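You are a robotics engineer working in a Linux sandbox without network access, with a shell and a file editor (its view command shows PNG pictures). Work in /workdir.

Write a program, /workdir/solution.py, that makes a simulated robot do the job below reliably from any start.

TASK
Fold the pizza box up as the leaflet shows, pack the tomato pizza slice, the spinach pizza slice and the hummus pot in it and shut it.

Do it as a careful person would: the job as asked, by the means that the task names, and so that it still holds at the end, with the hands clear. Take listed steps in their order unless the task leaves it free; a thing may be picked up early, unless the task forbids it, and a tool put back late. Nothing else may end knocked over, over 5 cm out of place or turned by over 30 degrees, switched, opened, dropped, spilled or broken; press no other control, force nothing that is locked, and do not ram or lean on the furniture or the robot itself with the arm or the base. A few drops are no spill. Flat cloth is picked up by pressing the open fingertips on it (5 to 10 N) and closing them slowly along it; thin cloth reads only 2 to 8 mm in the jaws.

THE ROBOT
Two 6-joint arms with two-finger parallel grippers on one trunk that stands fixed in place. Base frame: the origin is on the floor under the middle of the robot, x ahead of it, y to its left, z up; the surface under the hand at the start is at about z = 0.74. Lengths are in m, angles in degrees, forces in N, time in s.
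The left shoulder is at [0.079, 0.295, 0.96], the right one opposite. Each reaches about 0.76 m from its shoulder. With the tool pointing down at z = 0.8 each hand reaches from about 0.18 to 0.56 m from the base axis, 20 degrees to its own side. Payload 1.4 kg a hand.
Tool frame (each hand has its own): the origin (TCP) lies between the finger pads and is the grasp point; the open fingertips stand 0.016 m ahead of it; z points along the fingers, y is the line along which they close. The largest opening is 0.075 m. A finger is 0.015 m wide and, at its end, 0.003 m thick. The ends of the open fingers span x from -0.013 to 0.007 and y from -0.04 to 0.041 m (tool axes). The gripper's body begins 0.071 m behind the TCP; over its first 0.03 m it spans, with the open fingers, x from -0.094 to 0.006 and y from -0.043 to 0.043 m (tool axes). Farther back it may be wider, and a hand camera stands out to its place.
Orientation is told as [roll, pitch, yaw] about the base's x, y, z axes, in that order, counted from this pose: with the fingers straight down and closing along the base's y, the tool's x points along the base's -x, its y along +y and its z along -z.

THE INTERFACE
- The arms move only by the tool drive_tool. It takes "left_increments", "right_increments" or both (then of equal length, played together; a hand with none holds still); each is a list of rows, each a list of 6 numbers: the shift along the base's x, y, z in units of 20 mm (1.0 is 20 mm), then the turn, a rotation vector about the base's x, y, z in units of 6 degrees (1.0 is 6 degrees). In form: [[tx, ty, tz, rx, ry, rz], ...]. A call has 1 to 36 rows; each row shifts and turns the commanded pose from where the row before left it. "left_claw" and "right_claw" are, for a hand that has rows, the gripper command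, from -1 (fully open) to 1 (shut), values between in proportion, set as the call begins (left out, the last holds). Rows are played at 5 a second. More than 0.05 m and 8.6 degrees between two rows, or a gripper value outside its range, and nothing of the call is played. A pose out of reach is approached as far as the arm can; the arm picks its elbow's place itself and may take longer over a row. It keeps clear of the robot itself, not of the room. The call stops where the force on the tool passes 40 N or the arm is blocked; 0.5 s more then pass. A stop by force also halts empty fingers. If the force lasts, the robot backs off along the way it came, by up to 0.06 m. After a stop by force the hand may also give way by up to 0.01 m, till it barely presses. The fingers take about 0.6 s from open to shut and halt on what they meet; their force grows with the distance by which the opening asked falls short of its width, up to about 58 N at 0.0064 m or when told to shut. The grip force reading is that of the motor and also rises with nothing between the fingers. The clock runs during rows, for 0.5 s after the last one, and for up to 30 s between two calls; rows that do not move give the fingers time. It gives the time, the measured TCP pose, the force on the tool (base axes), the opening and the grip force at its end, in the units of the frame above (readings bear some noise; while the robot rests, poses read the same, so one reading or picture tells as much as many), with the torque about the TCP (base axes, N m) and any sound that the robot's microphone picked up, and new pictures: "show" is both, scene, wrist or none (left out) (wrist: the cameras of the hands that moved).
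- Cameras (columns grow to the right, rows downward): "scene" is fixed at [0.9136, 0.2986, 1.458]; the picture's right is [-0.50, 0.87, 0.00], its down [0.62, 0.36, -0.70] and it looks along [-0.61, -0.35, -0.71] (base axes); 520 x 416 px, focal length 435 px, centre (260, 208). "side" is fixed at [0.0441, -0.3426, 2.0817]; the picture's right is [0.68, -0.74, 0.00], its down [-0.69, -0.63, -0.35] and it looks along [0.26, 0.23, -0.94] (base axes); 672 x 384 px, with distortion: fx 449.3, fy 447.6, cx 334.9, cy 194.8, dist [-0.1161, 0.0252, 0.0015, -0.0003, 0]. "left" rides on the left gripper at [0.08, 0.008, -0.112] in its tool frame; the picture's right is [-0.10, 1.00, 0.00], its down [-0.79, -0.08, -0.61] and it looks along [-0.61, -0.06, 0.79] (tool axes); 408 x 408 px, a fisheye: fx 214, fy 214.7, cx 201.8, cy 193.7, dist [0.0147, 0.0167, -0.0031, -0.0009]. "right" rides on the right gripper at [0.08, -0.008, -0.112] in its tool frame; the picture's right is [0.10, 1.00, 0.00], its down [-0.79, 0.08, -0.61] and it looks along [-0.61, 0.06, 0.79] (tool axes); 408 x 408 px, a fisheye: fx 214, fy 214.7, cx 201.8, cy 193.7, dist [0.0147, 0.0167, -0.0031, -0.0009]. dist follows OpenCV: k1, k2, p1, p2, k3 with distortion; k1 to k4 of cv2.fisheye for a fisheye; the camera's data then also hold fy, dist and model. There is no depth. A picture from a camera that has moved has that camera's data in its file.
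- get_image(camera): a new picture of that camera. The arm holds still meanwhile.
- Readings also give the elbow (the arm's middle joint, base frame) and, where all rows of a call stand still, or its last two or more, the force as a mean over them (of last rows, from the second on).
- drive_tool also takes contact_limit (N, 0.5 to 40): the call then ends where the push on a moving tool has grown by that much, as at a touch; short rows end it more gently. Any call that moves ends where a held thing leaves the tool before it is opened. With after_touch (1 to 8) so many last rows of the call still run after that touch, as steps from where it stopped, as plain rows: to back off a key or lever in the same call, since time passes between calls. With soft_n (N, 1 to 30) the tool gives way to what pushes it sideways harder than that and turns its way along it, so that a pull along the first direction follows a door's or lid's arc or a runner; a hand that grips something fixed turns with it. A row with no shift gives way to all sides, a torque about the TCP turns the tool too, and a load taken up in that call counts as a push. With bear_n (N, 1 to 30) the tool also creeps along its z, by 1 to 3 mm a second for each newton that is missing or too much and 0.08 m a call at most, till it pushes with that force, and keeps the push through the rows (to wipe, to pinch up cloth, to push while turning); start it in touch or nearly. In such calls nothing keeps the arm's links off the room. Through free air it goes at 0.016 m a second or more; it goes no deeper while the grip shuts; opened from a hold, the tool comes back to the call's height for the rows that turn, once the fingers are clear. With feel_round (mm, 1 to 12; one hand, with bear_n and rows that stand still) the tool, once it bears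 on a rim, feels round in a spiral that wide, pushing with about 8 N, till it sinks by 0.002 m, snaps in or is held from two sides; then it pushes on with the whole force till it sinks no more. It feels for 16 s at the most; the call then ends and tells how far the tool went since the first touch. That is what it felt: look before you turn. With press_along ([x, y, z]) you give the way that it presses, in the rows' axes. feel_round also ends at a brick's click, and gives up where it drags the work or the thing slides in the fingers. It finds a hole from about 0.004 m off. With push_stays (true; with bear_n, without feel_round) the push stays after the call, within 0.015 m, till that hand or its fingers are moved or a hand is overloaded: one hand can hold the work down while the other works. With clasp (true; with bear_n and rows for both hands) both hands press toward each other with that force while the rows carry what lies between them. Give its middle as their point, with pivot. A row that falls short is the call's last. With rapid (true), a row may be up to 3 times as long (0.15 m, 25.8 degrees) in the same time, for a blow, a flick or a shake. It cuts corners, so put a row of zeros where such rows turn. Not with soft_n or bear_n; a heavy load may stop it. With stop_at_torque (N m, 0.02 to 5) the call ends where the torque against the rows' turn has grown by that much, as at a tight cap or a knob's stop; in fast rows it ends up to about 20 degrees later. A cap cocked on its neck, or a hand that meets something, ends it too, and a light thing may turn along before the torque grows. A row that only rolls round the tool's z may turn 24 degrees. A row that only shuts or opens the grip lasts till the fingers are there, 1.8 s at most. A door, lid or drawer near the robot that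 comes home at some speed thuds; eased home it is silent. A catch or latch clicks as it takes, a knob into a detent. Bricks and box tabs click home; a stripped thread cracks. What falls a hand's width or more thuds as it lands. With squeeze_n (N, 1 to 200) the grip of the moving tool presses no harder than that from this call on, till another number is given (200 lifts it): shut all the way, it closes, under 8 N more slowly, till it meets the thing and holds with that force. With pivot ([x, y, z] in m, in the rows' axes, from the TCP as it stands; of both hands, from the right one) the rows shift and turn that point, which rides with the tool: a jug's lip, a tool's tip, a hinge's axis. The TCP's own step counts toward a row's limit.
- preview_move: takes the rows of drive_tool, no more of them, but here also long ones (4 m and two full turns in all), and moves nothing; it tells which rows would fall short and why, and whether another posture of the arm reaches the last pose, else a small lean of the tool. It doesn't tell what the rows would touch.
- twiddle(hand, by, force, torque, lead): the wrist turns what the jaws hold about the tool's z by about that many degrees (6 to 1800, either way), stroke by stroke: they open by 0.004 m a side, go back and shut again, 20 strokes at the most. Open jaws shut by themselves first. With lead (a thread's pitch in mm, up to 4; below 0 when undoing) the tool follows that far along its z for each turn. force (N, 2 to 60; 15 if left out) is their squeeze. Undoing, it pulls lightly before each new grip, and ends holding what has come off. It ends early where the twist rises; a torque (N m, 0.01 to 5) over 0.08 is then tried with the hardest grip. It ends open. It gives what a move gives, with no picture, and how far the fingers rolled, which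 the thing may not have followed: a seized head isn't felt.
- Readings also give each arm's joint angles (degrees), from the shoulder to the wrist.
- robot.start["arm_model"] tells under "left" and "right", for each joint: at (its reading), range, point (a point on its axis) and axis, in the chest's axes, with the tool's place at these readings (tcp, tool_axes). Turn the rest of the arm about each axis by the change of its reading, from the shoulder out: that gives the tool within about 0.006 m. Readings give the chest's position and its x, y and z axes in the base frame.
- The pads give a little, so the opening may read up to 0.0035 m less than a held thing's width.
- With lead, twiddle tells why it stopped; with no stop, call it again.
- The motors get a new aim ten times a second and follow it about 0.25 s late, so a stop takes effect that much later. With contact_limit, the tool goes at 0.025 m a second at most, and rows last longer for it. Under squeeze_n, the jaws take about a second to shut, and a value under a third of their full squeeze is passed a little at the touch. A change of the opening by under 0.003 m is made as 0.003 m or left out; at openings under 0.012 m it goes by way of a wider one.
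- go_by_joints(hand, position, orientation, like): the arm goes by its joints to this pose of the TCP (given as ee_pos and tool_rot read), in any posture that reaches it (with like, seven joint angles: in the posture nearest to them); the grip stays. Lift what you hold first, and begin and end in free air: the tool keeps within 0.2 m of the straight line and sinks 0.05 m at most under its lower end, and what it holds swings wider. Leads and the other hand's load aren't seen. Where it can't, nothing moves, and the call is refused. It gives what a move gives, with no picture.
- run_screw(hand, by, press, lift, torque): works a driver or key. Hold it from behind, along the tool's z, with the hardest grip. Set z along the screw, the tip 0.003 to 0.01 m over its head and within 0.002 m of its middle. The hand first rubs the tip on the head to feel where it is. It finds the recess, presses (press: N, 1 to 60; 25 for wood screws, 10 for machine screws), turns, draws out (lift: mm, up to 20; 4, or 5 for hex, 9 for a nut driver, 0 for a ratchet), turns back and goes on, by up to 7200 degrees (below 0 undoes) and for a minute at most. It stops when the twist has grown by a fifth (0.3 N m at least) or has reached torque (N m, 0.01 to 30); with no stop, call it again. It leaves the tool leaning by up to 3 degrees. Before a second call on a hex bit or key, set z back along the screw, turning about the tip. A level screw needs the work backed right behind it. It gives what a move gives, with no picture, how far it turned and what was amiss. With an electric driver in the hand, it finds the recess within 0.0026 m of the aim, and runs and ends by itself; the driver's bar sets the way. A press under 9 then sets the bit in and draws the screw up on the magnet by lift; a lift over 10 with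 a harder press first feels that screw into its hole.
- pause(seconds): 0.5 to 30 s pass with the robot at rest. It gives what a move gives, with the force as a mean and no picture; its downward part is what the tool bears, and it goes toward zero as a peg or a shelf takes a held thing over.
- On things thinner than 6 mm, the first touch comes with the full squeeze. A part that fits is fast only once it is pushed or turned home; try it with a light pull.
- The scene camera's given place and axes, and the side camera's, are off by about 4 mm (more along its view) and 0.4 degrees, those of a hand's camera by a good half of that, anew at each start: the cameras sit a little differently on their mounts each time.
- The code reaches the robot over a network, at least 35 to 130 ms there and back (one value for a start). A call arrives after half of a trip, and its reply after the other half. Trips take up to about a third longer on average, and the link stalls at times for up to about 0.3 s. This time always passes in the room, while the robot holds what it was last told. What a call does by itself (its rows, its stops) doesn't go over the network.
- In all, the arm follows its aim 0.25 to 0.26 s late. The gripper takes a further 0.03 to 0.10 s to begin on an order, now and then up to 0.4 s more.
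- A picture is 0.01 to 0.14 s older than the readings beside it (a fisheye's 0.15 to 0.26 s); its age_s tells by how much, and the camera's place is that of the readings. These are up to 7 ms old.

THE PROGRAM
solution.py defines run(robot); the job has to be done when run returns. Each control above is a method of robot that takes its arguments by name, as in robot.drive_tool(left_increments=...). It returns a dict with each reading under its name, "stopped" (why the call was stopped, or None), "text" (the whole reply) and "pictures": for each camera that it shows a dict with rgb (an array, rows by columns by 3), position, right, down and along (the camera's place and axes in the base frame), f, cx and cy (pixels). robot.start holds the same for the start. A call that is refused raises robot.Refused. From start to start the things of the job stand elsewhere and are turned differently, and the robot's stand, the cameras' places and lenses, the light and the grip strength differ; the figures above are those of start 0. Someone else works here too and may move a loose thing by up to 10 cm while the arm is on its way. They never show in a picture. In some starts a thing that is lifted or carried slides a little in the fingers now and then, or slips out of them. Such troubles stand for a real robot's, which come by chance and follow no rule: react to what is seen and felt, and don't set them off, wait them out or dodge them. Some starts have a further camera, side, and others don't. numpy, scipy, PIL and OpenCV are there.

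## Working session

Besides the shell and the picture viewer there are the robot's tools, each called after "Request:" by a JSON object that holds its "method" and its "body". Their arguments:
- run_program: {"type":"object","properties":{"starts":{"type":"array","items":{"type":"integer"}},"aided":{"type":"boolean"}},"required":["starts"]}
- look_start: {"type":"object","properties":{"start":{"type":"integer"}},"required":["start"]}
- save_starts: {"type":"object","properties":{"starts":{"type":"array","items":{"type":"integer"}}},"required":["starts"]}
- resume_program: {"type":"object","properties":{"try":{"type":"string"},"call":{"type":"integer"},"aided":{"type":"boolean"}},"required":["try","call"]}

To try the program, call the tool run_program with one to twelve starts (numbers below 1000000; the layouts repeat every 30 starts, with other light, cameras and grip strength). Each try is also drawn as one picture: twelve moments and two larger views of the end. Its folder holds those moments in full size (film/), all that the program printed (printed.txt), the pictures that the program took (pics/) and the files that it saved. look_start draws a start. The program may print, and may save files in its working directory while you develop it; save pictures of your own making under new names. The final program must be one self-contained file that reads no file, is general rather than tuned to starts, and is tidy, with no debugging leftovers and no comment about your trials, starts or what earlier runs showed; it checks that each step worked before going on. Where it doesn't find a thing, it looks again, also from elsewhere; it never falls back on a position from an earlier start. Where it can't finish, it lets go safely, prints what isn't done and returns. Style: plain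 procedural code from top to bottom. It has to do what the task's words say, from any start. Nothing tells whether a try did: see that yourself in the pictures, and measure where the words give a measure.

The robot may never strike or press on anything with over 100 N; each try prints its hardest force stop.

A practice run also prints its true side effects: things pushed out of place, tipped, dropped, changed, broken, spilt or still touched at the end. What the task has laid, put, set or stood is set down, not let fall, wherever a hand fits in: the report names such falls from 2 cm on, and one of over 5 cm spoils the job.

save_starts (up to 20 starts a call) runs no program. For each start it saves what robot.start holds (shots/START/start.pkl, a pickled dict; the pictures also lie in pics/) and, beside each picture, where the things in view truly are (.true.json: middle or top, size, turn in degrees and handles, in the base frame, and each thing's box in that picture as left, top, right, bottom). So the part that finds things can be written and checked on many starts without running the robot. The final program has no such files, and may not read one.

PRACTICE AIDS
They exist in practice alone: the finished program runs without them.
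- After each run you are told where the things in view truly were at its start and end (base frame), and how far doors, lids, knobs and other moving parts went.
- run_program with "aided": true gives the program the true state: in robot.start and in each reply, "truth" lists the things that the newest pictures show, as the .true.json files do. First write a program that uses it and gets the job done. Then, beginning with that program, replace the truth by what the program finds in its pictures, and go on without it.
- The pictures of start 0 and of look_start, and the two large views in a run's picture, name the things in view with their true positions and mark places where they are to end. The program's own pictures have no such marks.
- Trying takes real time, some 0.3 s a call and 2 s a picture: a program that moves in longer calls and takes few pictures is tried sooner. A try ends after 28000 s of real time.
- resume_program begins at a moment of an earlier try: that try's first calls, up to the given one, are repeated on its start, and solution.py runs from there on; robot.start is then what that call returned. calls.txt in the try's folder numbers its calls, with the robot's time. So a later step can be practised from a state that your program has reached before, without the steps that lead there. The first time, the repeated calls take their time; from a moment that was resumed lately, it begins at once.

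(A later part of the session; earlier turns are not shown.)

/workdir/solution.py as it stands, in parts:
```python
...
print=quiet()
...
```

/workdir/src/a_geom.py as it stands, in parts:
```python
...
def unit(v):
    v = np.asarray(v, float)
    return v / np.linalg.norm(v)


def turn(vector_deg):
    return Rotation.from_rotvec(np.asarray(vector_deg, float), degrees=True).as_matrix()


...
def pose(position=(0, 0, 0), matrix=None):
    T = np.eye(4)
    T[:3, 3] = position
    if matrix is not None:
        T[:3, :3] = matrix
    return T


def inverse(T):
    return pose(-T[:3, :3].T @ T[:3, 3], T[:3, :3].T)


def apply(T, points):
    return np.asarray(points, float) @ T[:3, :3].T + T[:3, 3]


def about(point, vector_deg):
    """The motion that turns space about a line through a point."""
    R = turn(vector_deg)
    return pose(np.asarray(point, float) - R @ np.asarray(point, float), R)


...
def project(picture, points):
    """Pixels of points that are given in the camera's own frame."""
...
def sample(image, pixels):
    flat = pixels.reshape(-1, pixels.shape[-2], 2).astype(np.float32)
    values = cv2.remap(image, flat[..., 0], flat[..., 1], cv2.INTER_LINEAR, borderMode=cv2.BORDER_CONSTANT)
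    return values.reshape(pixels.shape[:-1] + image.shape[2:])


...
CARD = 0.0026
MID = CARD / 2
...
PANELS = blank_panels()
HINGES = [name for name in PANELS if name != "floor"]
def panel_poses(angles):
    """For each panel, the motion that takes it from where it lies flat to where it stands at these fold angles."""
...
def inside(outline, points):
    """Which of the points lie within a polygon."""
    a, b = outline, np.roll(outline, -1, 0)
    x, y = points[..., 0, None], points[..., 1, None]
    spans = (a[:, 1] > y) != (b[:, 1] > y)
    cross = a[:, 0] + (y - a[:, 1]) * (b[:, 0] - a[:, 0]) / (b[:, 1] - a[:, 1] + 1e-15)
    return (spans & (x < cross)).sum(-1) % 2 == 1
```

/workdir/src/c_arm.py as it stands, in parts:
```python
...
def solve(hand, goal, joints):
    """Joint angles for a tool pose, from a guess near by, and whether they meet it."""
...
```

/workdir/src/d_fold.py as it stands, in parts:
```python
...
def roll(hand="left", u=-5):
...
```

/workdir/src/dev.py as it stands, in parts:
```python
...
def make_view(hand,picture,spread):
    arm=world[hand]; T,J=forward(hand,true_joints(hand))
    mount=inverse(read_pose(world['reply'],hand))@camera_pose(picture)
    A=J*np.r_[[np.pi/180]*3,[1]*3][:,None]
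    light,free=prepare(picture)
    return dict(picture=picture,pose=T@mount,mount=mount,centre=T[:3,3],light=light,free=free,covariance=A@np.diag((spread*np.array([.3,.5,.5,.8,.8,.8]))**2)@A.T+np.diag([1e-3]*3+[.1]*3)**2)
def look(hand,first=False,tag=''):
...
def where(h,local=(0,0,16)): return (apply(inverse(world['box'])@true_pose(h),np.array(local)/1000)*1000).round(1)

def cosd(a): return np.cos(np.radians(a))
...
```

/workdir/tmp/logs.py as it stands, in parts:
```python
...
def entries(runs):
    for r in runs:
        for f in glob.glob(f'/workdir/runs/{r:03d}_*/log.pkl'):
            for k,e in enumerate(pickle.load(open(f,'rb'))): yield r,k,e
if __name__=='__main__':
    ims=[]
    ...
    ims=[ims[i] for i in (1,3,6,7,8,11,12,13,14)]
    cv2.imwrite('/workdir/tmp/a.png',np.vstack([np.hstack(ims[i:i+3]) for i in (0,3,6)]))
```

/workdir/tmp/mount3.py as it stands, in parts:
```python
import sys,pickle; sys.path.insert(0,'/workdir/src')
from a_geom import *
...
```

```bash
cd /workdir && mkdir -p old && cp -r src old/src1 && python3 - <<'E'
import re
s=open('src/a_geom.py').read()
s=s.replace('''    return Rotation.from_rotvec(np.asarray(vector_deg, float), degrees=True).as_matrix()
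''','''    return cv2.Rodrigues(np.radians(np.asarray(vector_deg, float)))[0]
''').replace('''def turn(vector_deg):''','''def cosd(angle):
    return np.cos(np.radians(angle))


def sind(angle):
    return np.sin(np.radians(angle))


def mm(*values):
    return np.array(values, float) / 1000


def turn(vector_deg):''')
open('src/a_geom.py','w').write(s)
E
cat > src/b_track.py <<'E'
from a_geom import *


# ---------------------------------------------------------------- fitting the box to pictures

def edge_samples(step=0.005):
    """Points along the blank's cut edges and creases: panel, panel beyond (-1: none), place, direction, outward."""
    rows, names = [], list(PANELS)
    for number, name in enumerate(names):
        outline = PANELS[name][3]
        for a, b in zip(outline, np.roll(outline, -1, 0)):
            length, along = np.linalg.norm(b - a), unit(b - a)
            out = np.array([along[1], -along[0]])
            count = int(length / step) if length > 0.008 else 0
            for point in a + (b - a) * (np.arange(count)[:, None] + 0.5) / max(count, 1):
                beyond = [k for k, other in enumerate(names) if inside(PANELS[other][3], point + out * 0.0005)]
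                if not beyond or PANELS[names[beyond[0]]][0] == name:
                    rows.append([number, beyond[0] if beyond else -1, *point, MID, *along, 0, *out, 0])
    rows = np.array(rows)
    return rows[:, 0].astype(int), rows[:, 1].astype(int), rows[:, 2:5], rows[:, 5:8], rows[:, 8:11]


def panel_bounds():
    """Each panel's outline as six half planes."""
    bounds = np.tile([0.0, 0.0, -1.0], (len(PANELS), 6, 1))
    for number, (_, _, _, outline) in enumerate(PANELS.values()):
        corners = outline if len(outline) <= 6 else outline[[0, 1, 2, -3, -2, -1]]
        for k, (a, b) in enumerate(zip(corners, np.roll(corners, -1, 0))):
            out = unit([b[1] - a[1], a[0] - b[0]])
            bounds[number, k] = [*out, -out @ a]
    return bounds


def chain(name):
    return [] if name == "floor" else chain(PANELS[name][0]) + [name]


EDGE_PANEL, EDGE_BEYOND, EDGE_POINT, EDGE_ALONG, EDGE_OUT = edge_samples()
EDGES = np.arange(len(EDGE_PANEL))
BOUNDS = panel_bounds()
MOVED_BY = np.array([[hinge in chain(name) for hinge in HINGES] for name in PANELS])


def edges_moved_by(names):
    return MOVED_BY[EDGE_PANEL][:, [HINGES.index(name) for name in names]].any(1)


def placed_panels(box, angles):
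    return box @ np.array(list(panel_poses(angles).values()))


def panel_hits(panels, eye, points):
    """For each panel and each ray from the eye through a point: how far along it meets the panel (1 is at the point)."""
    start = np.einsum("pji,pj->pi", panels[:, :3, :3], eye - panels[:, :3, 3])
    ray = (points - eye) @ panels[:, :3, :3]
    t = (np.where(start[:, 2] > MID, CARD, 0.0) - start[:, 2])[:, None] / (ray[..., 2] + 1e-12)
    spot = start[:, None, :2] + t[..., None] * ray[..., :2]
    within = (spot @ BOUNDS[:, :, :2].transpose(0, 2, 1) + BOUNDS[:, None, :, 2]).max(2) < 0
    return np.where(within & (t > 0), t, np.inf)


def dot(a, b):
    return (a * b).sum(-1, keepdims=True)


def visible_edges(view, panels, index):
    """The edge points that a view shows: numbers, places, pixels, normals, weights, and which border on the table."""
    picture, eye, back = view["picture"], view["pose"][:3, 3], inverse(view["pose"])
    own, beyond = EDGE_PANEL[index], EDGE_BEYOND[index]
    crease = (beyond >= 0)[:, None]
    R, R2 = panels[own, :3, :3], panels[beyond, :3, :3]
    point, along, out, onward = (np.einsum("nij,nj->ni", M, v[index]) for M, v in
                                 ((R, EDGE_POINT), (R, EDGE_ALONG), (R, EDGE_OUT), (R2, EDGE_OUT)))
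    point += panels[own, :3, 3]
    sight = eye - point
    face, face2 = R[:, :, 2] * np.sign(dot(sight, R[:, :, 2])), R2[:, :, 2] * np.sign(dot(sight, R2[:, :, 2]))
    aside = np.cross(along, sight)
    aside *= np.sign(dot(aside, out)) / (np.sqrt(dot(aside, aside)) + 1e-12)
    both_faces = crease & (dot(aside, onward) > 0)
    near, far = (np.isinf(panel_hits(panels, eye, point + aside * d)).all(0) for d in (0.0025, 0.006))
    bare = near & far & ~both_faces[:, 0]
    cut = np.where(dot(sight, out) < 0, face, -face * bare[:, None])
    point += MID * np.where(both_faces, (face + face2) / np.maximum(1 + dot(face, face2), 1), np.where(crease, aside, cut))
    hits = panel_hits(panels, eye, point)
    hits[own, np.arange(len(own))] = hits[np.where(beyond < 0, own, beyond), np.arange(len(own))] = np.inf
    local = apply(back, np.stack([point, point + along * 0.001, point + aside * 0.001]))
    pixel, ahead, beside = project(picture, local)
    tangent = ahead - pixel
    length = np.sqrt(dot(tangent, tangent)) + 1e-9
    normal = tangent[:, ::-1] * [1, -1] / length
    normal *= np.where(dot(normal, beside - pixel) < 0, -1, 1)
    seen = (pixel > 4).all(1) & (pixel < np.array(picture["rgb"].shape[1::-1]) - 5).all(1) & (local[0, :, 2] > 0.01)
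    seen &= (hits.min(0) > 1 - 0.002 / np.sqrt(dot(sight, sight))[:, 0]) & ((near == far) | both_faces[:, 0])
    return [a[seen] for a in (index, point, pixel, normal, np.minimum(1.0, length[:, 0] * 1.5), bare)]


def make_view(picture, camera, centre, covariance):
    """A picture with its camera's pose, how unsure that is, its log brightness and a map of what isn't the robot."""
    rgb = picture["rgb"].astype(np.float32)
    light = np.log(cv2.GaussianBlur(0.4 * rgb[..., 1] + 0.6 * rgb[..., 2], (0, 0), 0.6) + 20)
    soft = cv2.GaussianBlur(rgb, (0, 0), 1.2)
    dark = (soft[..., 0] < 25) | (soft[..., 0] < 75) & (soft[..., 0] < 1.3 * soft[..., 2] + 4)
    free = 1 - cv2.dilate(dark.astype(np.uint8), np.ones((5, 5), np.uint8)).astype(np.float32)
    return {"picture": picture, "pose": camera, "centre": centre, "covariance": covariance, "light": light, "free": free}


def edge_strength(view, pixel, normal, bare, reach):
    """How much of an edge there is at each half pixel across the edge points, and where that can be told."""
    steps = np.arange(-reach - 2, reach + 2.01, 0.5)
    line = pixel[:, None] + steps[None, :, None] * normal[:, None]
    along = 1.5 * normal[:, None, ::-1] * [1, -1]
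    light = sum(sample(view["light"], line + k * along) for k in (-1, 0, 1)) / 3
    free = sample(view["free"], line) > 0.9
    free = free[:, :-8] & free[:, 8:] & free[:, 4:-4]
    step = light[:, 6:-2] - light[:, 2:-6]
    furrow = np.minimum(light[:, :-8], light[:, 8:]) - light[:, 4:-4]
    return np.where(bare[:, None], step / 0.16, np.maximum(np.abs(step), 2 * furrow) / 0.09) * free, free, steps[4:-4]


def edge_support(views, box, angles, index=EDGES, reach=1.0):
    """For each of these edge points, summed over the views: the weight with which it is found, and is to be seen."""
    found, due = np.zeros((2, len(EDGES)))
    panels = placed_panels(box, angles)
    for view in views:
        seen, _, pixel, normal, weight, bare = visible_edges(view, panels, index)
        if len(seen):
            strength, free, _ = edge_strength(view, pixel, normal, bare, reach)
            weight = weight * free.all(1) * np.where(bare, 1.0, 0.6)
            found[seen] += weight * np.clip(strength.max(1) * 1.5 - 0.5, 0, 1)
            due[seen] += weight
    return found, due


def match_edges(view, panels, index, reach):
    """Look for the card's edge across each visible edge point."""
    index, point, pixel, normal, weight, bare = visible_edges(view, panels, index)
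    keep = bare | (reach < 7)
    index, point, pixel, normal, weight, bare = (a[keep] for a in (index, point, pixel, normal, weight, bare))
    if len(index) == 0:
        return index, point, pixel, normal, weight
    strength, _, steps = edge_strength(view, pixel, normal, bare, reach)
    peak = (strength[:, 1:-1] >= np.maximum(strength[:, :-2], strength[:, 2:])) & (strength[:, :-2] * strength[:, 2:] > 0)
    j = 1 + np.argmax(peak * np.minimum(strength, 2.5)[:, 1:-1] * np.exp(-0.6 * (steps[1:-1] / reach) ** 2), 1)
    i = np.arange(len(j))
    a, b, c = strength[i, j - 1], strength[i, j], strength[i, j + 1]
    shift = steps[j] + 0.5 * np.clip(0.5 * (a - c) / (a - 2 * b + c - 1e-9), -1, 1)
    good = peak[i, j - 1] & (b > 0.6)
    local = np.einsum("nji,nj->ni", panels[EDGE_PANEL[index], :3, :3], point - panels[EDGE_PANEL[index], :3, 3])
    return [a[good] for a in (index, local, pixel + shift[:, None] * normal, normal, weight * np.where(bare, 1.0, 0.4))]


def pixel_slopes(picture, back, point, normal):
    """The points' pixels, and how fast these move along the normals as the points move in space."""
    pixels = project(picture, apply(back, point + np.vstack([np.zeros(3), np.eye(3) * 1e-4])[:, None]))
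    return pixels[0], dot(pixels[1:] - pixels[0], normal)[..., 0].T / 1e-4


def fit_box(views, box, angles, box_spread, angle_spread, reaches, index=EDGES):
    """Adjust the box's pose, its fold angles and the cameras' poses till the card's edges match the pictures."""
    size = 6 + len(HINGES)
    prior = np.zeros((size + 6 * len(views),) * 2)
    prior[:size, :size] = np.diag(np.r_[box_spread, [angle_spread[name] for name in HINGES]] ** -2.0)
    for k, view in enumerate(views):
        prior[size + 6 * k:size + 6 * k + 6, size + 6 * k:size + 6 * k + 6] = np.linalg.inv(view["covariance"])
    angles, moved = dict(angles), np.zeros(len(prior))
    for reach in reaches:
        matches = [match_edges(view, placed_panels(box, angles), index, reach) for view in views]
        for _ in range(3):
            panels = placed_panels(box, angles)
            information, pull = prior.copy(), prior @ moved
            for k, (view, (seen, local, found, normal, weight)) in enumerate(zip(views, matches)):
                point = np.einsum("nij,nj->ni", panels[EDGE_PANEL[seen], :3, :3], local) + panels[EDGE_PANEL[seen], :3, 3]
                pixel, slope = pixel_slopes(view["picture"], inverse(view["pose"]), point, normal)
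                J = np.zeros((len(seen), len(prior)))
                J[:, :3], J[:, 3:6] = slope, np.radians(np.cross(point - box[:3, 3], slope))
                moment = np.cross(point, slope)
                for j, name in enumerate(HINGES):
                    axis, crease = panels[j + 1, :3, :3] @ PANELS[name][2], apply(panels[j + 1], PANELS[name][1])
                    J[:, 6 + j] = np.radians(moment @ axis + slope @ np.cross(crease, axis)) * MOVED_BY[EDGE_PANEL[seen], j]
                J[:, size + 6 * k:size + 6 * k + 6] = -np.c_[slope, np.radians(np.cross(point - view["centre"], slope))]
                error = dot(pixel - found, normal)[:, 0]
                weight = 0.3 * weight / (max(0.6, reach / 5) ** 2 + error ** 2)
                information += J.T @ (J * weight[:, None])
                pull += J.T @ (weight * error)
            step = -np.linalg.solve(information, pull)
            moved += step
            box = pose(step[:3]) @ about(box[:3, 3], step[3:6]) @ box
            for j, name in enumerate(HINGES):
                angles[name] += step[6 + j]
            for view, d in zip(views, step[size:].reshape(-1, 6)):
                view["pose"] = pose(d[:3]) @ about(view["centre"], d[3:]) @ view["pose"]
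    return box, angles, np.sqrt(np.diag(np.linalg.inv(information)))


def scan_angle(views, box, angles, name, values, index):
    """How well the pictures bear out each of these angles of one crease."""
    scores = []
    for value in values:
        found, due = edge_support(views, box, {**angles, name: value}, index, 1.5)
        scores.append(found.sum() - 0.45 * due.sum())
    return np.array(scores)


FINGER_OUTLINE = [
    [(8.3, -39.1, 11.3), (7.7, -44.0, -14.0), (8.1, -52.3, -34.8), (7.9, -59.2, -51.3), (8.1, -59.2, -69.3)],
    [(-35.2, -37.4, -32.9), (-16.0, -36.4, -4.7), (6.2, -35.8, 12.0)],
    [(1.3, 36.6, 17.0), (-24.2, 37.1, -9.3), (-45.9, 37.4, -42.2)],
    [(8.0, 60.6, -58.7), (7.6, 60.0, -52.4), (8.6, 50.9, -34.3), (8.4, 43.0, -14.5), (7.8, 39.2, 10.3)],
    [(3.2, -5.5, -61.5), (2.5, -25.8, -61.0)], [(2.3, 18.3, -71.8), (2.2, -1.1, -71.8)]]


def fit_mount(picture, mount, mirror):
    """Where a hand's camera truly sits on the tool, from the outline of the open fingers (mm, of the right hand)."""
    pieces = np.array([pair for line in FINGER_OUTLINE for pair in zip(line, line[1:])]) * [1, mirror, 1] / 1000
    span = pieces[:, 1] - pieces[:, 0]
    point = (pieces[:, :1] + span[:, None] * np.linspace(0.1, 0.9, 7)[:, None]).reshape(-1, 3)
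    along = np.repeat(span, 7, 0) * 0.02 * mirror
    red = cv2.GaussianBlur(picture["rgb"][..., 0].astype(np.float32), (0, 0), 0.7)
    prior, moved = np.diag(np.repeat([0.002, 0.25], 3) ** -2.0), np.zeros(6)
    for reach in (12, 7, 4, 2.5, 2):
        pixel, ahead = project(picture, apply(inverse(mount), np.stack([point, point + along])))
        normal = (ahead - pixel)[:, ::-1] * [-1, 1] / np.linalg.norm(ahead - pixel, axis=1)[:, None]
        steps = np.arange(-reach - 1, reach + 1.01, 0.25)
        line = sample(red, pixel[:, None] + steps[None, :, None] * normal[:, None])
        rise = (line[:, 8:] - line[:, :-8]) * (line[:, :-8] < 90)
        error, slope = steps[4:-4][rise.argmax(1)], pixel_slopes(picture, inverse(mount), point, normal)[1]
        J, step = -np.c_[slope, np.radians(np.cross(point - mount[:3, 3], slope))], np.zeros(6)
        for _ in range(4):
            weight = 0.5 * (rise.max(1) > 25) / ((reach / 6) ** 2 + (error - J @ step) ** 2)
            step = np.linalg.solve(J.T @ (J * weight[:, None]) + prior, J.T @ (weight * error) - prior @ moved)
        moved += step
        mount = pose(step[:3]) @ about(mount[:3, 3], step[3:]) @ mount
    return mount, np.mean((rise.max(1) > 25) & (np.abs(error - J @ step) < 0.6))
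E
cat > tmp/trk.py <<'E'
import pickle,glob,sys,time
sys.path.insert(0,'/workdir/src')
from b_track import *
np.set_printoptions(suppress=True,linewidth=200,precision=1)
def entries(runs):
    for r in runs:
        for f in glob.glob(f'/workdir/runs/{r:03d}_*/log.pkl'):
            for k,e in enumerate(pickle.load(open(f,'rb'))): yield r,k,e
def draw(v,box,ang,sc=2):
    im=cv2.resize(v['picture']['rgb'][...,::-1],None,fx=sc,fy=sc,interpolation=cv2.INTER_CUBIC)
    found,due=edge_support([v],box,ang); idx,_,px,n,w,bare=visible_edges(v,placed_panels(box,ang),EDGES)
    for i,p,b in zip(idx,px,bare):
        if due[i]==0: continue
        ok=found[i]>0.5*due[i]
        cv2.circle(im,tuple(((p+.5)*sc*4-2).astype(int)),4,((0,200,0) if b else (255,120,0)) if ok else (0,0,255),-1,cv2.LINE_AA,2)
    return im
if __name__=='__main__':
    ims=[]
    L=[(r,k,e) for r,k,e in entries(range(25,66)) if (r,e['tag']) in ((37,'swept'),(38,'ear'),(40,'scooped'),(40,'prebent'),(43,'rolled'),(56,'swept'),(62,'raised')) or (r==65 and e['hand']=='left')]
    for i in (3,7,8,11,13,14):
        r,k,e=L[i]; t=time.time()
        v=make_view(e['view']['picture'],e['view']['pose'],e['view']['centre'],e['view']['covariance'])
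        ang={n:e['angles'].get(n,0) for n in HINGES}
        b,a,sd=fit_box([v],e['box'],ang,[.0005,.0005,.0002,.1,.1,.3],{n:.3 for n in HINGES},(10,6,4,3,2)); t=time.time()-t
        f,d=edge_support([v],b,a); print(r,k,e['tag'],f.sum().round(),d.sum().round(),round(t,2),sd[20:]*[1e3,1e3,1e3,1,1,1])
        ims.append(draw(v,b,a)[:540,20:796])
    cv2.imwrite('/workdir/tmp/a.png',np.vstack([np.hstack(ims[i:i+2]) for i in (0,2,4)]))
E
python3 tmp/trk.py
```

```text
38 5 ear 389.0 462.0 0.06 [0.7 0.6 0.5 0.2 0.1 0.3]
40 3 prebent 241.0 267.0 0.05 [0.7 0.6 0.7 0.2 0.2 0.3]
43 0 rolled 182.0 212.0 0.05 [0.7 0.6 0.5 0.2 0.2 0.3]
56 11 swept 234.0 271.0 0.05 [1.1 0.7 1.  0.3 0.2 0.3]
65 0  309.0 329.0 0.05 [0.7 0.6 0.5 0.2 0.2 0.2]
65 2  123.0 151.0 0.04 [0.7 0.6 1.  0.3 0.2 0.3]
```

View /workdir/tmp/a.png

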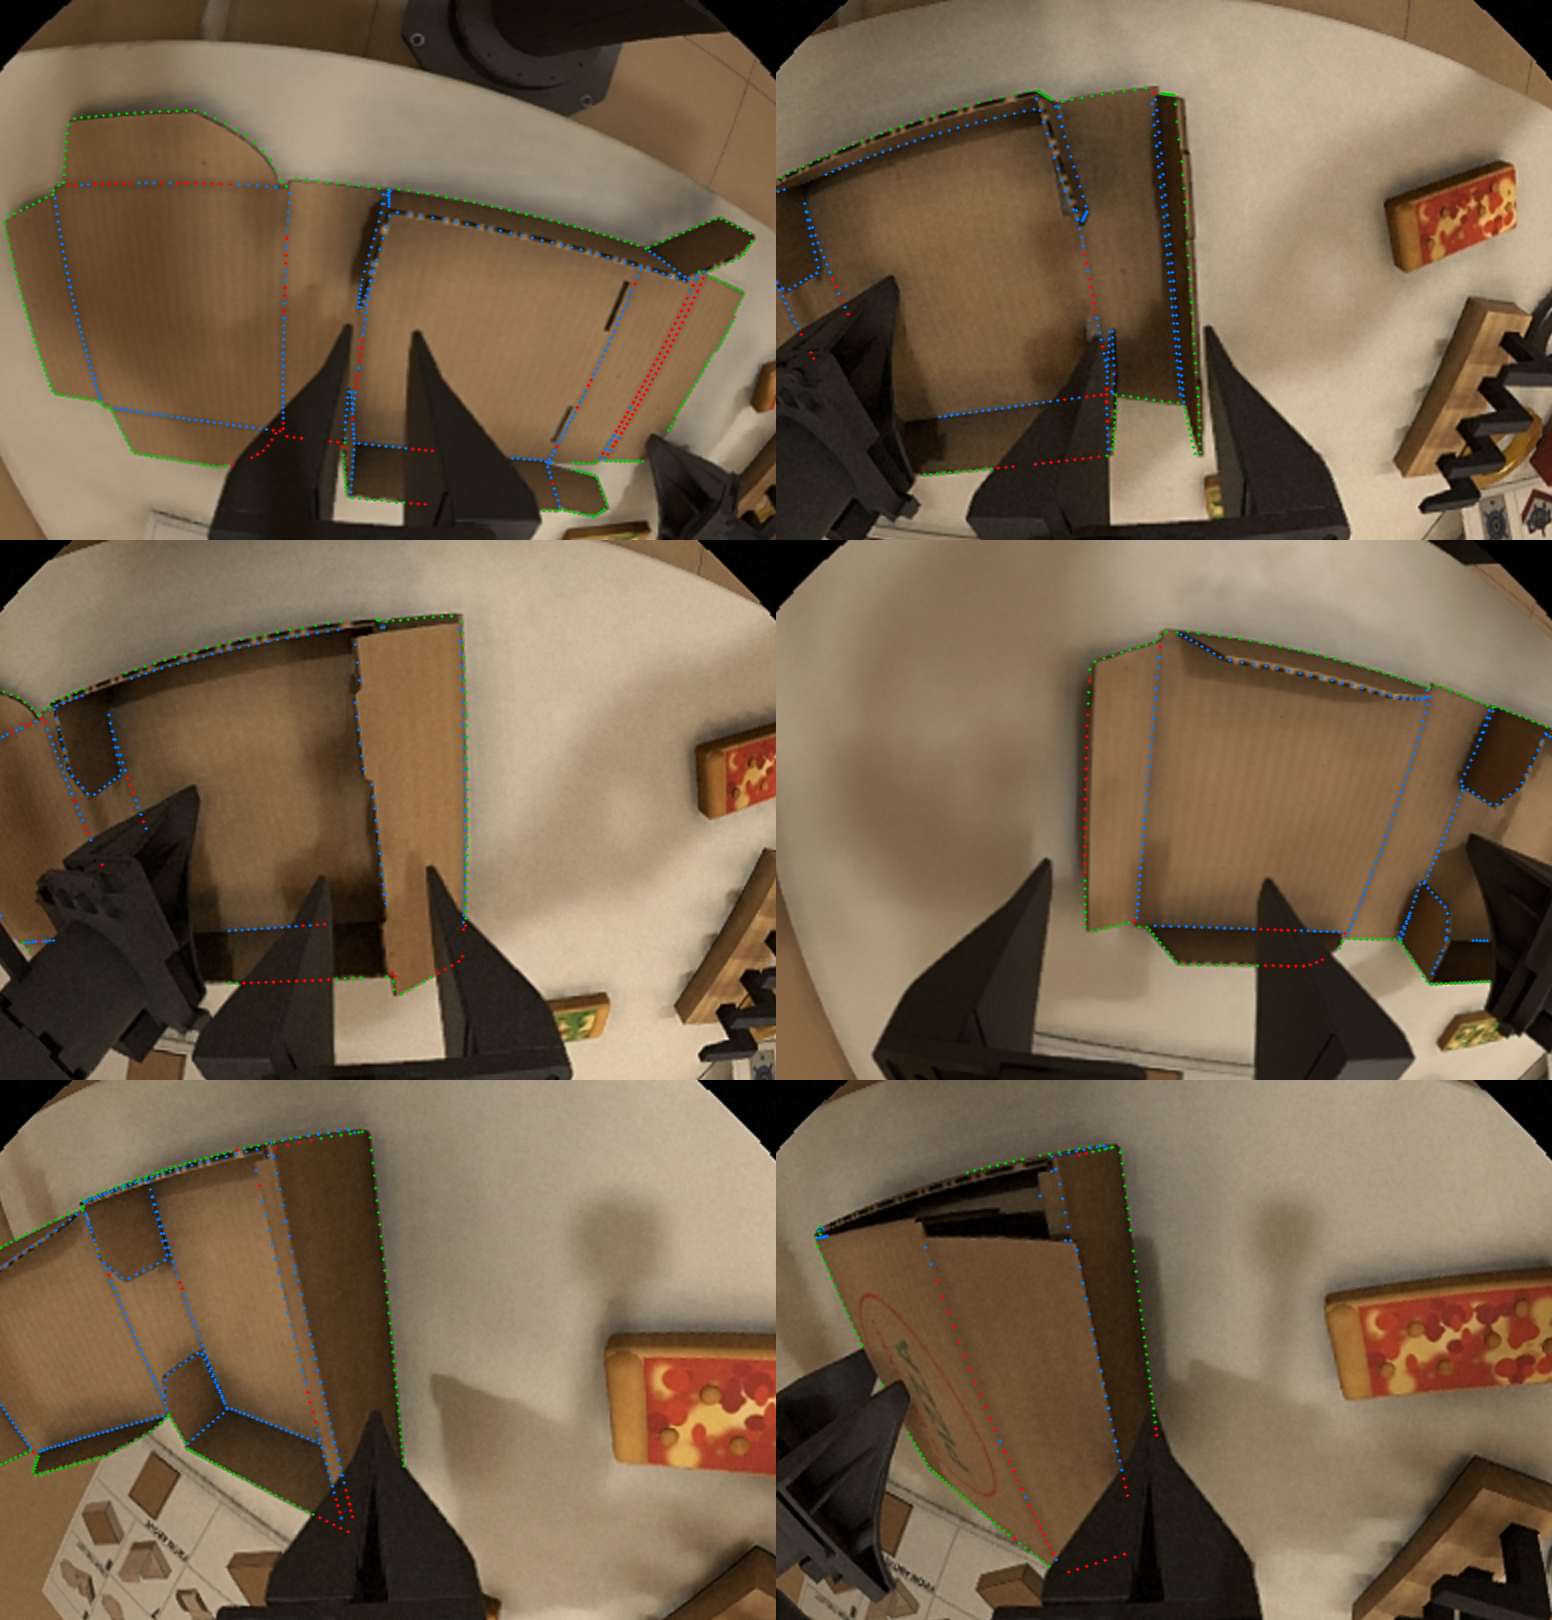

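```bash
cd /workdir && python3 - <<'E'
s=open('src/b_track.py').read()
a=s.index('def make_view'); b=s.index('def edge_strength')
s=s[:a]+'''def make_view(picture, camera, centre, covariance):
    """A picture with its camera's pose, how unsure that is, and maps of brightness, brownness and what isn't the robot."""
    rgb = picture["rgb"].astype(np.float32)
    soft = cv2.GaussianBlur(rgb, (0, 0), 1.2) + 3
    low, high = np.percentile(soft[..., 2], [80, 97])
    white = np.median(soft[(soft[..., 2] >= low) & (soft[..., 2] <= high)], 0)
    shade = np.log(soft / white)
    brown = shade[..., 0] - shade[..., 2]
    dark = (shade[..., 0] < -2.2) | (shade[..., 0] < -0.85) & (brown < 0.3)
    return {"picture": picture, "pose": camera, "centre": centre, "covariance": covariance, "shade": shade, "brown": brown,
            "light": np.log(cv2.GaussianBlur(0.4 * rgb[..., 1] + 0.6 * rgb[..., 2], (0, 0), 0.6) + 20),
            "free": 1 - cv2.dilate(dark.astype(np.uint8), np.ones((3, 3), np.uint8)).astype(np.float32)}


'''+s[b:]
open('src/b_track.py','w').write(s)
E
cat > tmp/trk2.py <<'E'
from trk import *
ims=[]
L=[(r,k,e) for r,k,e in entries([38,40,43,65])]
pics=[L[i][2]['view']['picture'] for i in (5,len(L)-1)]
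for s in (0,4,13,24):
    r=pickle.load(open(f'/workdir/shots/{s}/start.pkl','rb')); pics+=[r['pictures']['right'],r['pictures']['scene']] if s!=0 else [r['pictures']['left']]*0
for p in pics:
    v=make_view(p,np.eye(4),0,0); b=np.clip(v['brown']*255/0.9+30,0,255).astype(np.uint8); im=cv2.cvtColor(b,cv2.COLOR_GRAY2BGR); im[v['free']<.5]=(120,60,0)
    ims.append(cv2.resize(im,(340,340)))
cv2.imwrite('/workdir/tmp/a.png',np.vstack([np.hstack(ims[:4]),np.hstack(ims[4:8])]))
E
cd tmp && python3 trk2.py
```

```text
(no output)
```

View /workdir/tmp/a.png

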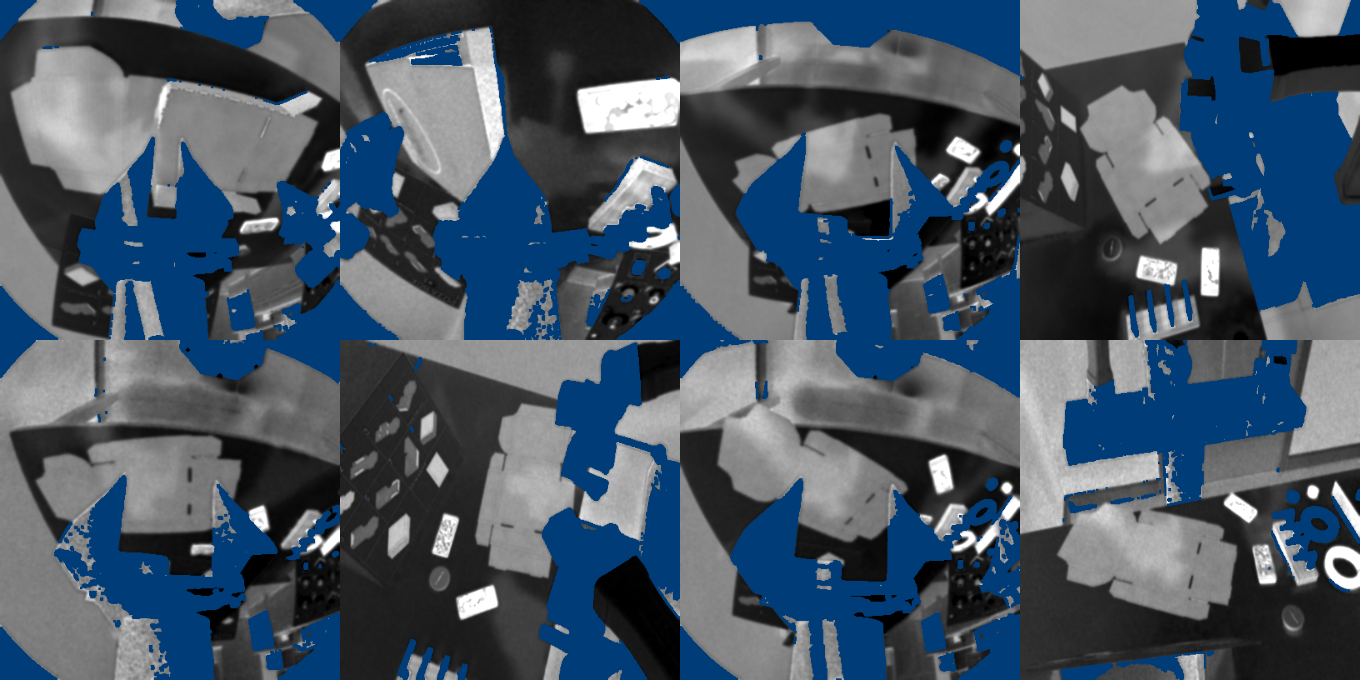

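```bash
cd /workdir && python3 - <<'E'
s=open('src/b_track.py').read()
s=s.replace('''    dark = (shade[..., 0] < -2.2) | (shade[..., 0] < -0.85) & (brown < 0.3)
''','''    dark = (shade[..., 0] < -2.2) | (shade[..., 0] < -0.85) & (brown < 0.05 - 0.3 * shade[..., 0])
    dark = cv2.morphologyEx(dark.astype(np.uint8), cv2.MORPH_OPEN, np.ones((4, 4), np.uint8))
''').replace("cv2.dilate(dark.astype(np.uint8), np.ones((3, 3), np.uint8))","cv2.dilate(dark, np.ones((3, 3), np.uint8))").replace("np.ones((4, 4), np.uint8))\n","np.ones((3, 3), np.uint8))\n")
open('src/b_track.py','w').write(s)
E
cat > tmp/trk3.py <<'E'
from trk import *
rng=np.random.default_rng(0); last={}; N=0
for r,k,e in entries([28,37,38,40,43,46,56,62,65]):
    ang={n:e['angles'].get(n,0) for n in HINGES}
    ch=[n for n in HINGES if abs(ang[n]-last.get(n,0))>8] if k or r==28 else []
    last=ang
    if not ch: continue
    v=make_view(e['view']['picture'],e['view']['pose'],e['view']['centre'],e['view']['covariance'])
    sure=EDGES[~edges_moved_by(ch)]; t=time.time()
    b,a,sd=fit_box([v],e['box'],ang,[.002,.002,.0002,.1,.1,.6],{n:.3 for n in HINGES},(10,6,4,3,2),sure)
    out=[]
    for n in ch:
        vals=np.arange(0,170,2.5); idx=EDGES[edges_moved_by([n])]
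        sc=scan_angle([v],b,a,n,vals,idx); j=sc.argmax(); far=np.abs(vals-vals[j])>12
        out.append(f"{n} {ang[n]:.0f}->{vals[j]:.0f} ({sc[j]:.0f}|{sc[far].max():.0f})")
    b,a,sd=fit_box([v],b,a,[.002,.002,.0002,.1,.1,.6],{n:8 if n in ch else 1 for n in HINGES},(4,3,2))
    print(r,k,e['hand'][0],e['tag'],'; '.join(out),'fit',[f"{a[n]-ang[n]:.1f}±{sd[6+HINGES.index(n)]:.1f}" for n in ch],f"{time.time()-t:.1f}s")
E
cd tmp && python3 trk3.py
```

```text
28 0 r  far side 16->10 (19|14); near side 16->35 (4|3) fit ['-2.4±1.1', '-0.9±7.3'] 0.2s
28 1 r  inner 14->12 (27|22) fit ['0.2±2.3'] 0.1s
28 3 r  flap 16->8 (14|13) fit ['-0.6±2.0'] 0.1s
28 5 r  far wing 13->10 (16|15) fit ['-0.9±2.5'] 0.1s
28 7 r  near wing 12->2 (4|3) fit ['-8.3±3.6'] 0.1s
28 11 r swept near side 83->80 (30|4) fit ['-0.9±0.6'] 0.1s
28 15 r swept far side 79->78 (33|12) fit ['0.4±0.5'] 0.1s
37 3 r swept near side 92->90 (43|9); near front ear -37->165 (5|2); near back ear -37->168 (1|-1) fit ['-0.1±0.5', '0.9±0.8', '-0.9±0.7'] 0.2s
37 7 r swept far side 87->88 (30|-1); far front ear -13->55 (-0|-0); far back ear -13->0 (0|0) fit ['-0.7±0.5', '0.4±0.7', '-0.5±0.8'] 0.2s
38 3 r ear far back ear 82->80 (9|4) fit ['0.3±0.9'] 0.1s
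38 5 r ear near back ear 83->80 (8|5) fit ['-0.2±0.8'] 0.1s
38 7 r ear near front ear 82->80 (9|4) fit ['-1.3±0.9'] 0.1s
38 9 r ear far front ear 78->75 (9|5) fit ['-0.9±0.7'] 0.1s
40 1 l scooped front 38->35 (8|4); inner 21->22 (4|2) fit ['-1.2±0.8', '1.1±1.7'] 0.2s
40 3 l prebent front 23->25 (55|15); top 53->55 (32|14); inner 12->15 (22|8) fit ['1.7±1.4', '-0.1±3.6', '-2.3±3.4'] 0.3s
56 1 r  far wing 27->25 (18|10) fit ['-0.2±1.2'] 0.1s
56 3 r  near wing 25->25 (15|14) fit ['-3.6±2.1'] 0.1s
56 7 r swept far wing 98->90 (14|6) fit ['-0.1±0.7'] 0.1s
56 9 r swept near wing 104->92 (15|9) fit ['0.4±0.7'] 0.1s
56 11 r swept flap 44->40 (15|7) fit ['-0.5±1.2'] 0.1s
62 3 r raised back 40->38 (46|8) fit ['-1.5±0.7'] 0.2s
65 2 l  back 90->90 (22|6); lid 72->72 (16|2) fit ['1.2±0.9', '-1.4±1.2'] 0.3s
```

```bash
cd /workdir && python3 - <<'E'
import json,glob,collections,sys,numpy as np
sys.path.insert(0,'src'); from a_geom import *
names=collections.Counter()
for s in range(30):
    d=collections.defaultdict(dict)
    for f in sorted(glob.glob(f'shots/{s}/pics/*.true.json')):
        for t in json.load(open(f))['things']:
            if 'centre' in t: d[t['name']][tuple(t['centre'])]=t
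    names.update(d.keys())
    b=list(d['pizza box'].values())[0]; B=pose([*b['centre'][:2],0.74],turn([0,0,b['yaw']-180]))
    P=np.vstack([apply(B,np.c_[p[3],np.zeros(len(p[3]))]) for p in PANELS.values()])
    print(s,'blank x',P[:,0].min().round(3),P[:,0].max().round(3),'y',P[:,1].min().round(3),P[:,1].max().round(3),[(n,t['centre'],t['size'],t['yaw'],t['tilt']) for n in d for t in d[n].values() if 'leaf' in n or 'stand' in n][:2])
print(names)
E
cat tmp/ortho.py | head -30
```

```text
0 blank x 0.167 0.501 y -0.422 0.107 []
1 blank x 0.263 0.624 y -0.587 -0.055 []
2 blank x 0.264 0.635 y -0.49 0.042 []
3 blank x 0.257 0.556 y -0.519 0.002 []
4 blank x 0.318 0.707 y -0.342 0.188 []
5 blank x 0.225 0.61 y -0.431 0.1 []
6 blank x 0.269 0.635 y -0.526 0.006 []
7 blank x 0.25 0.63 y -0.5 0.032 []
8 blank x 0.253 0.633 y -0.438 0.094 []
9 blank x 0.277 0.611 y -0.51 0.019 []
10 blank x 0.349 0.648 y -0.39 0.131 []
11 blank x 0.211 0.534 y -0.516 0.011 []
12 blank x 0.298 0.683 y -0.488 0.043 []
13 blank x 0.332 0.655 y -0.592 -0.065 []
14 blank x 0.166 0.615 y -0.44 0.054 []
15 blank x 0.198 0.554 y -0.386 0.146 []
16 blank x 0.311 0.628 y -0.522 0.003 []
17 blank x 0.244 0.567 y -0.495 0.032 []
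18 blank x 0.289 0.623 y -0.408 0.121 []
19 blank x 0.362 0.644 y -0.491 0.021 []
20 blank x 0.301 0.611 y -0.432 0.093 []
21 blank x 0.152 0.502 y -0.449 0.083 []
22 blank x 0.253 0.563 y -0.311 0.214 []
23 blank x 0.205 0.603 y -0.529 -0.001 []
24 blank x 0.277 0.687 y -0.469 0.055 []
25 blank x 0.334 0.618 y -0.515 -0.001 []
26 blank x 0.211 0.609 y -0.5 0.028 []
27 blank x 0.325 0.618 y -0.519 0.001 []
28 blank x 0.24 0.533 y -0.453 0.067 []
29 blank x 0.229 0.627 y -0.447 0.081 []
Counter({'pizza box': 30, 'tomato pizza slice': 30, 'spinach pizza slice': 30, 'hummus pot': 30, 'pizza box right side': 30, 'pizza box right back ear': 30, 'pizza box right front ear': 29, 'pan support': 25, 'pizza box front wall': 24, 'pizza box back wall': 23, 'pizza box wall top': 22, 'small enamel disc': 21, 'pizza box inner wall': 18, 'small flame crown': 15, 'pizza box right lid wing': 13, 'enamel ring': 12, 'burner body': 9, 'drying block': 8, 'pizza box lid': 5, 'pizza box left side': 4, 'pizza box left back ear': 2, 'pizza box left front ear': 2, 'large flame crown': 1})
import pickle,json,cv2,numpy as np,glob
def project(cam,P):
    d=P-cam['position']; x=d@cam['right'];y=d@cam['down'];z=d@cam['along']
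    m=cam.get('model')
    if m=='fisheye':
        r=np.hypot(x,y)+1e-12; th=np.arctan2(r,z); k=cam['dist']; t2=th*th
        s=th*(1+t2*(k[0]+t2*(k[1]+t2*(k[2]+t2*k[3]))))/r
        return np.stack([cam['f']*x*s+cam['cx'],cam['fy']*y*s+cam['cy']],-1)
    x=x/z;y=y/z
    if m=='radial':
        k1,k2,p1,p2,k3=cam['dist'];r2=x*x+y*y;s=1+r2*(k1+r2*(k2+r2*k3))
        x,y=x*s+2*p1*x*y+p2*(r2+2*x*x),y*s+p1*(r2+2*y*y)+2*p2*x*y
    return np.stack([cam['f']*x+cam['cx'],cam.get('fy',cam['f'])*y+cam['cy']],-1)
if __name__=='__main__':
  V,U=np.meshgrid(np.arange(-350,210,0.5),np.arange(-170,170,0.5))
  ref=None;acc=[]
  for i in [0,1,3,5,6,9]+list(range(10,30)):
    s=pickle.load(open(f'shots/{i}/start.pkl','rb'))
    b=json.load(open(f'shots/{i}/pics/000_scene.true.json'))['things'][0]
    if b['name']!='pizza box': continue
    a=np.radians(b['yaw']-180);c=b['centre']
    P=np.stack([c[0]+(U*np.cos(a)-V*np.sin(a))/1000,c[1]+(U*np.sin(a)+V*np.cos(a))/1000,U*0+0.7425],-1)
    cam=s['pictures']['scene'];q=project(cam,P).astype(np.float32)
    o=cv2.remap(cam['rgb'],q[...,0],q[...,1],cv2.INTER_CUBIC).astype(np.float32)
    g=cv2.GaussianBlur((o[...,0]-o[...,2])/(o.sum(-1)+30),(0,0),2)
    if ref is None: ref=g
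    M=np.eye(2,3,dtype=np.float32)
    mask=np.zeros(g.shape,np.uint8);mask[40:-40,30:-30]=1
    try: cc,M=cv2.findTransformECC(ref,g,M,cv2.MOTION_AFFINE,(3,60,1e-5),mask,5)
    except Exception: continue
```

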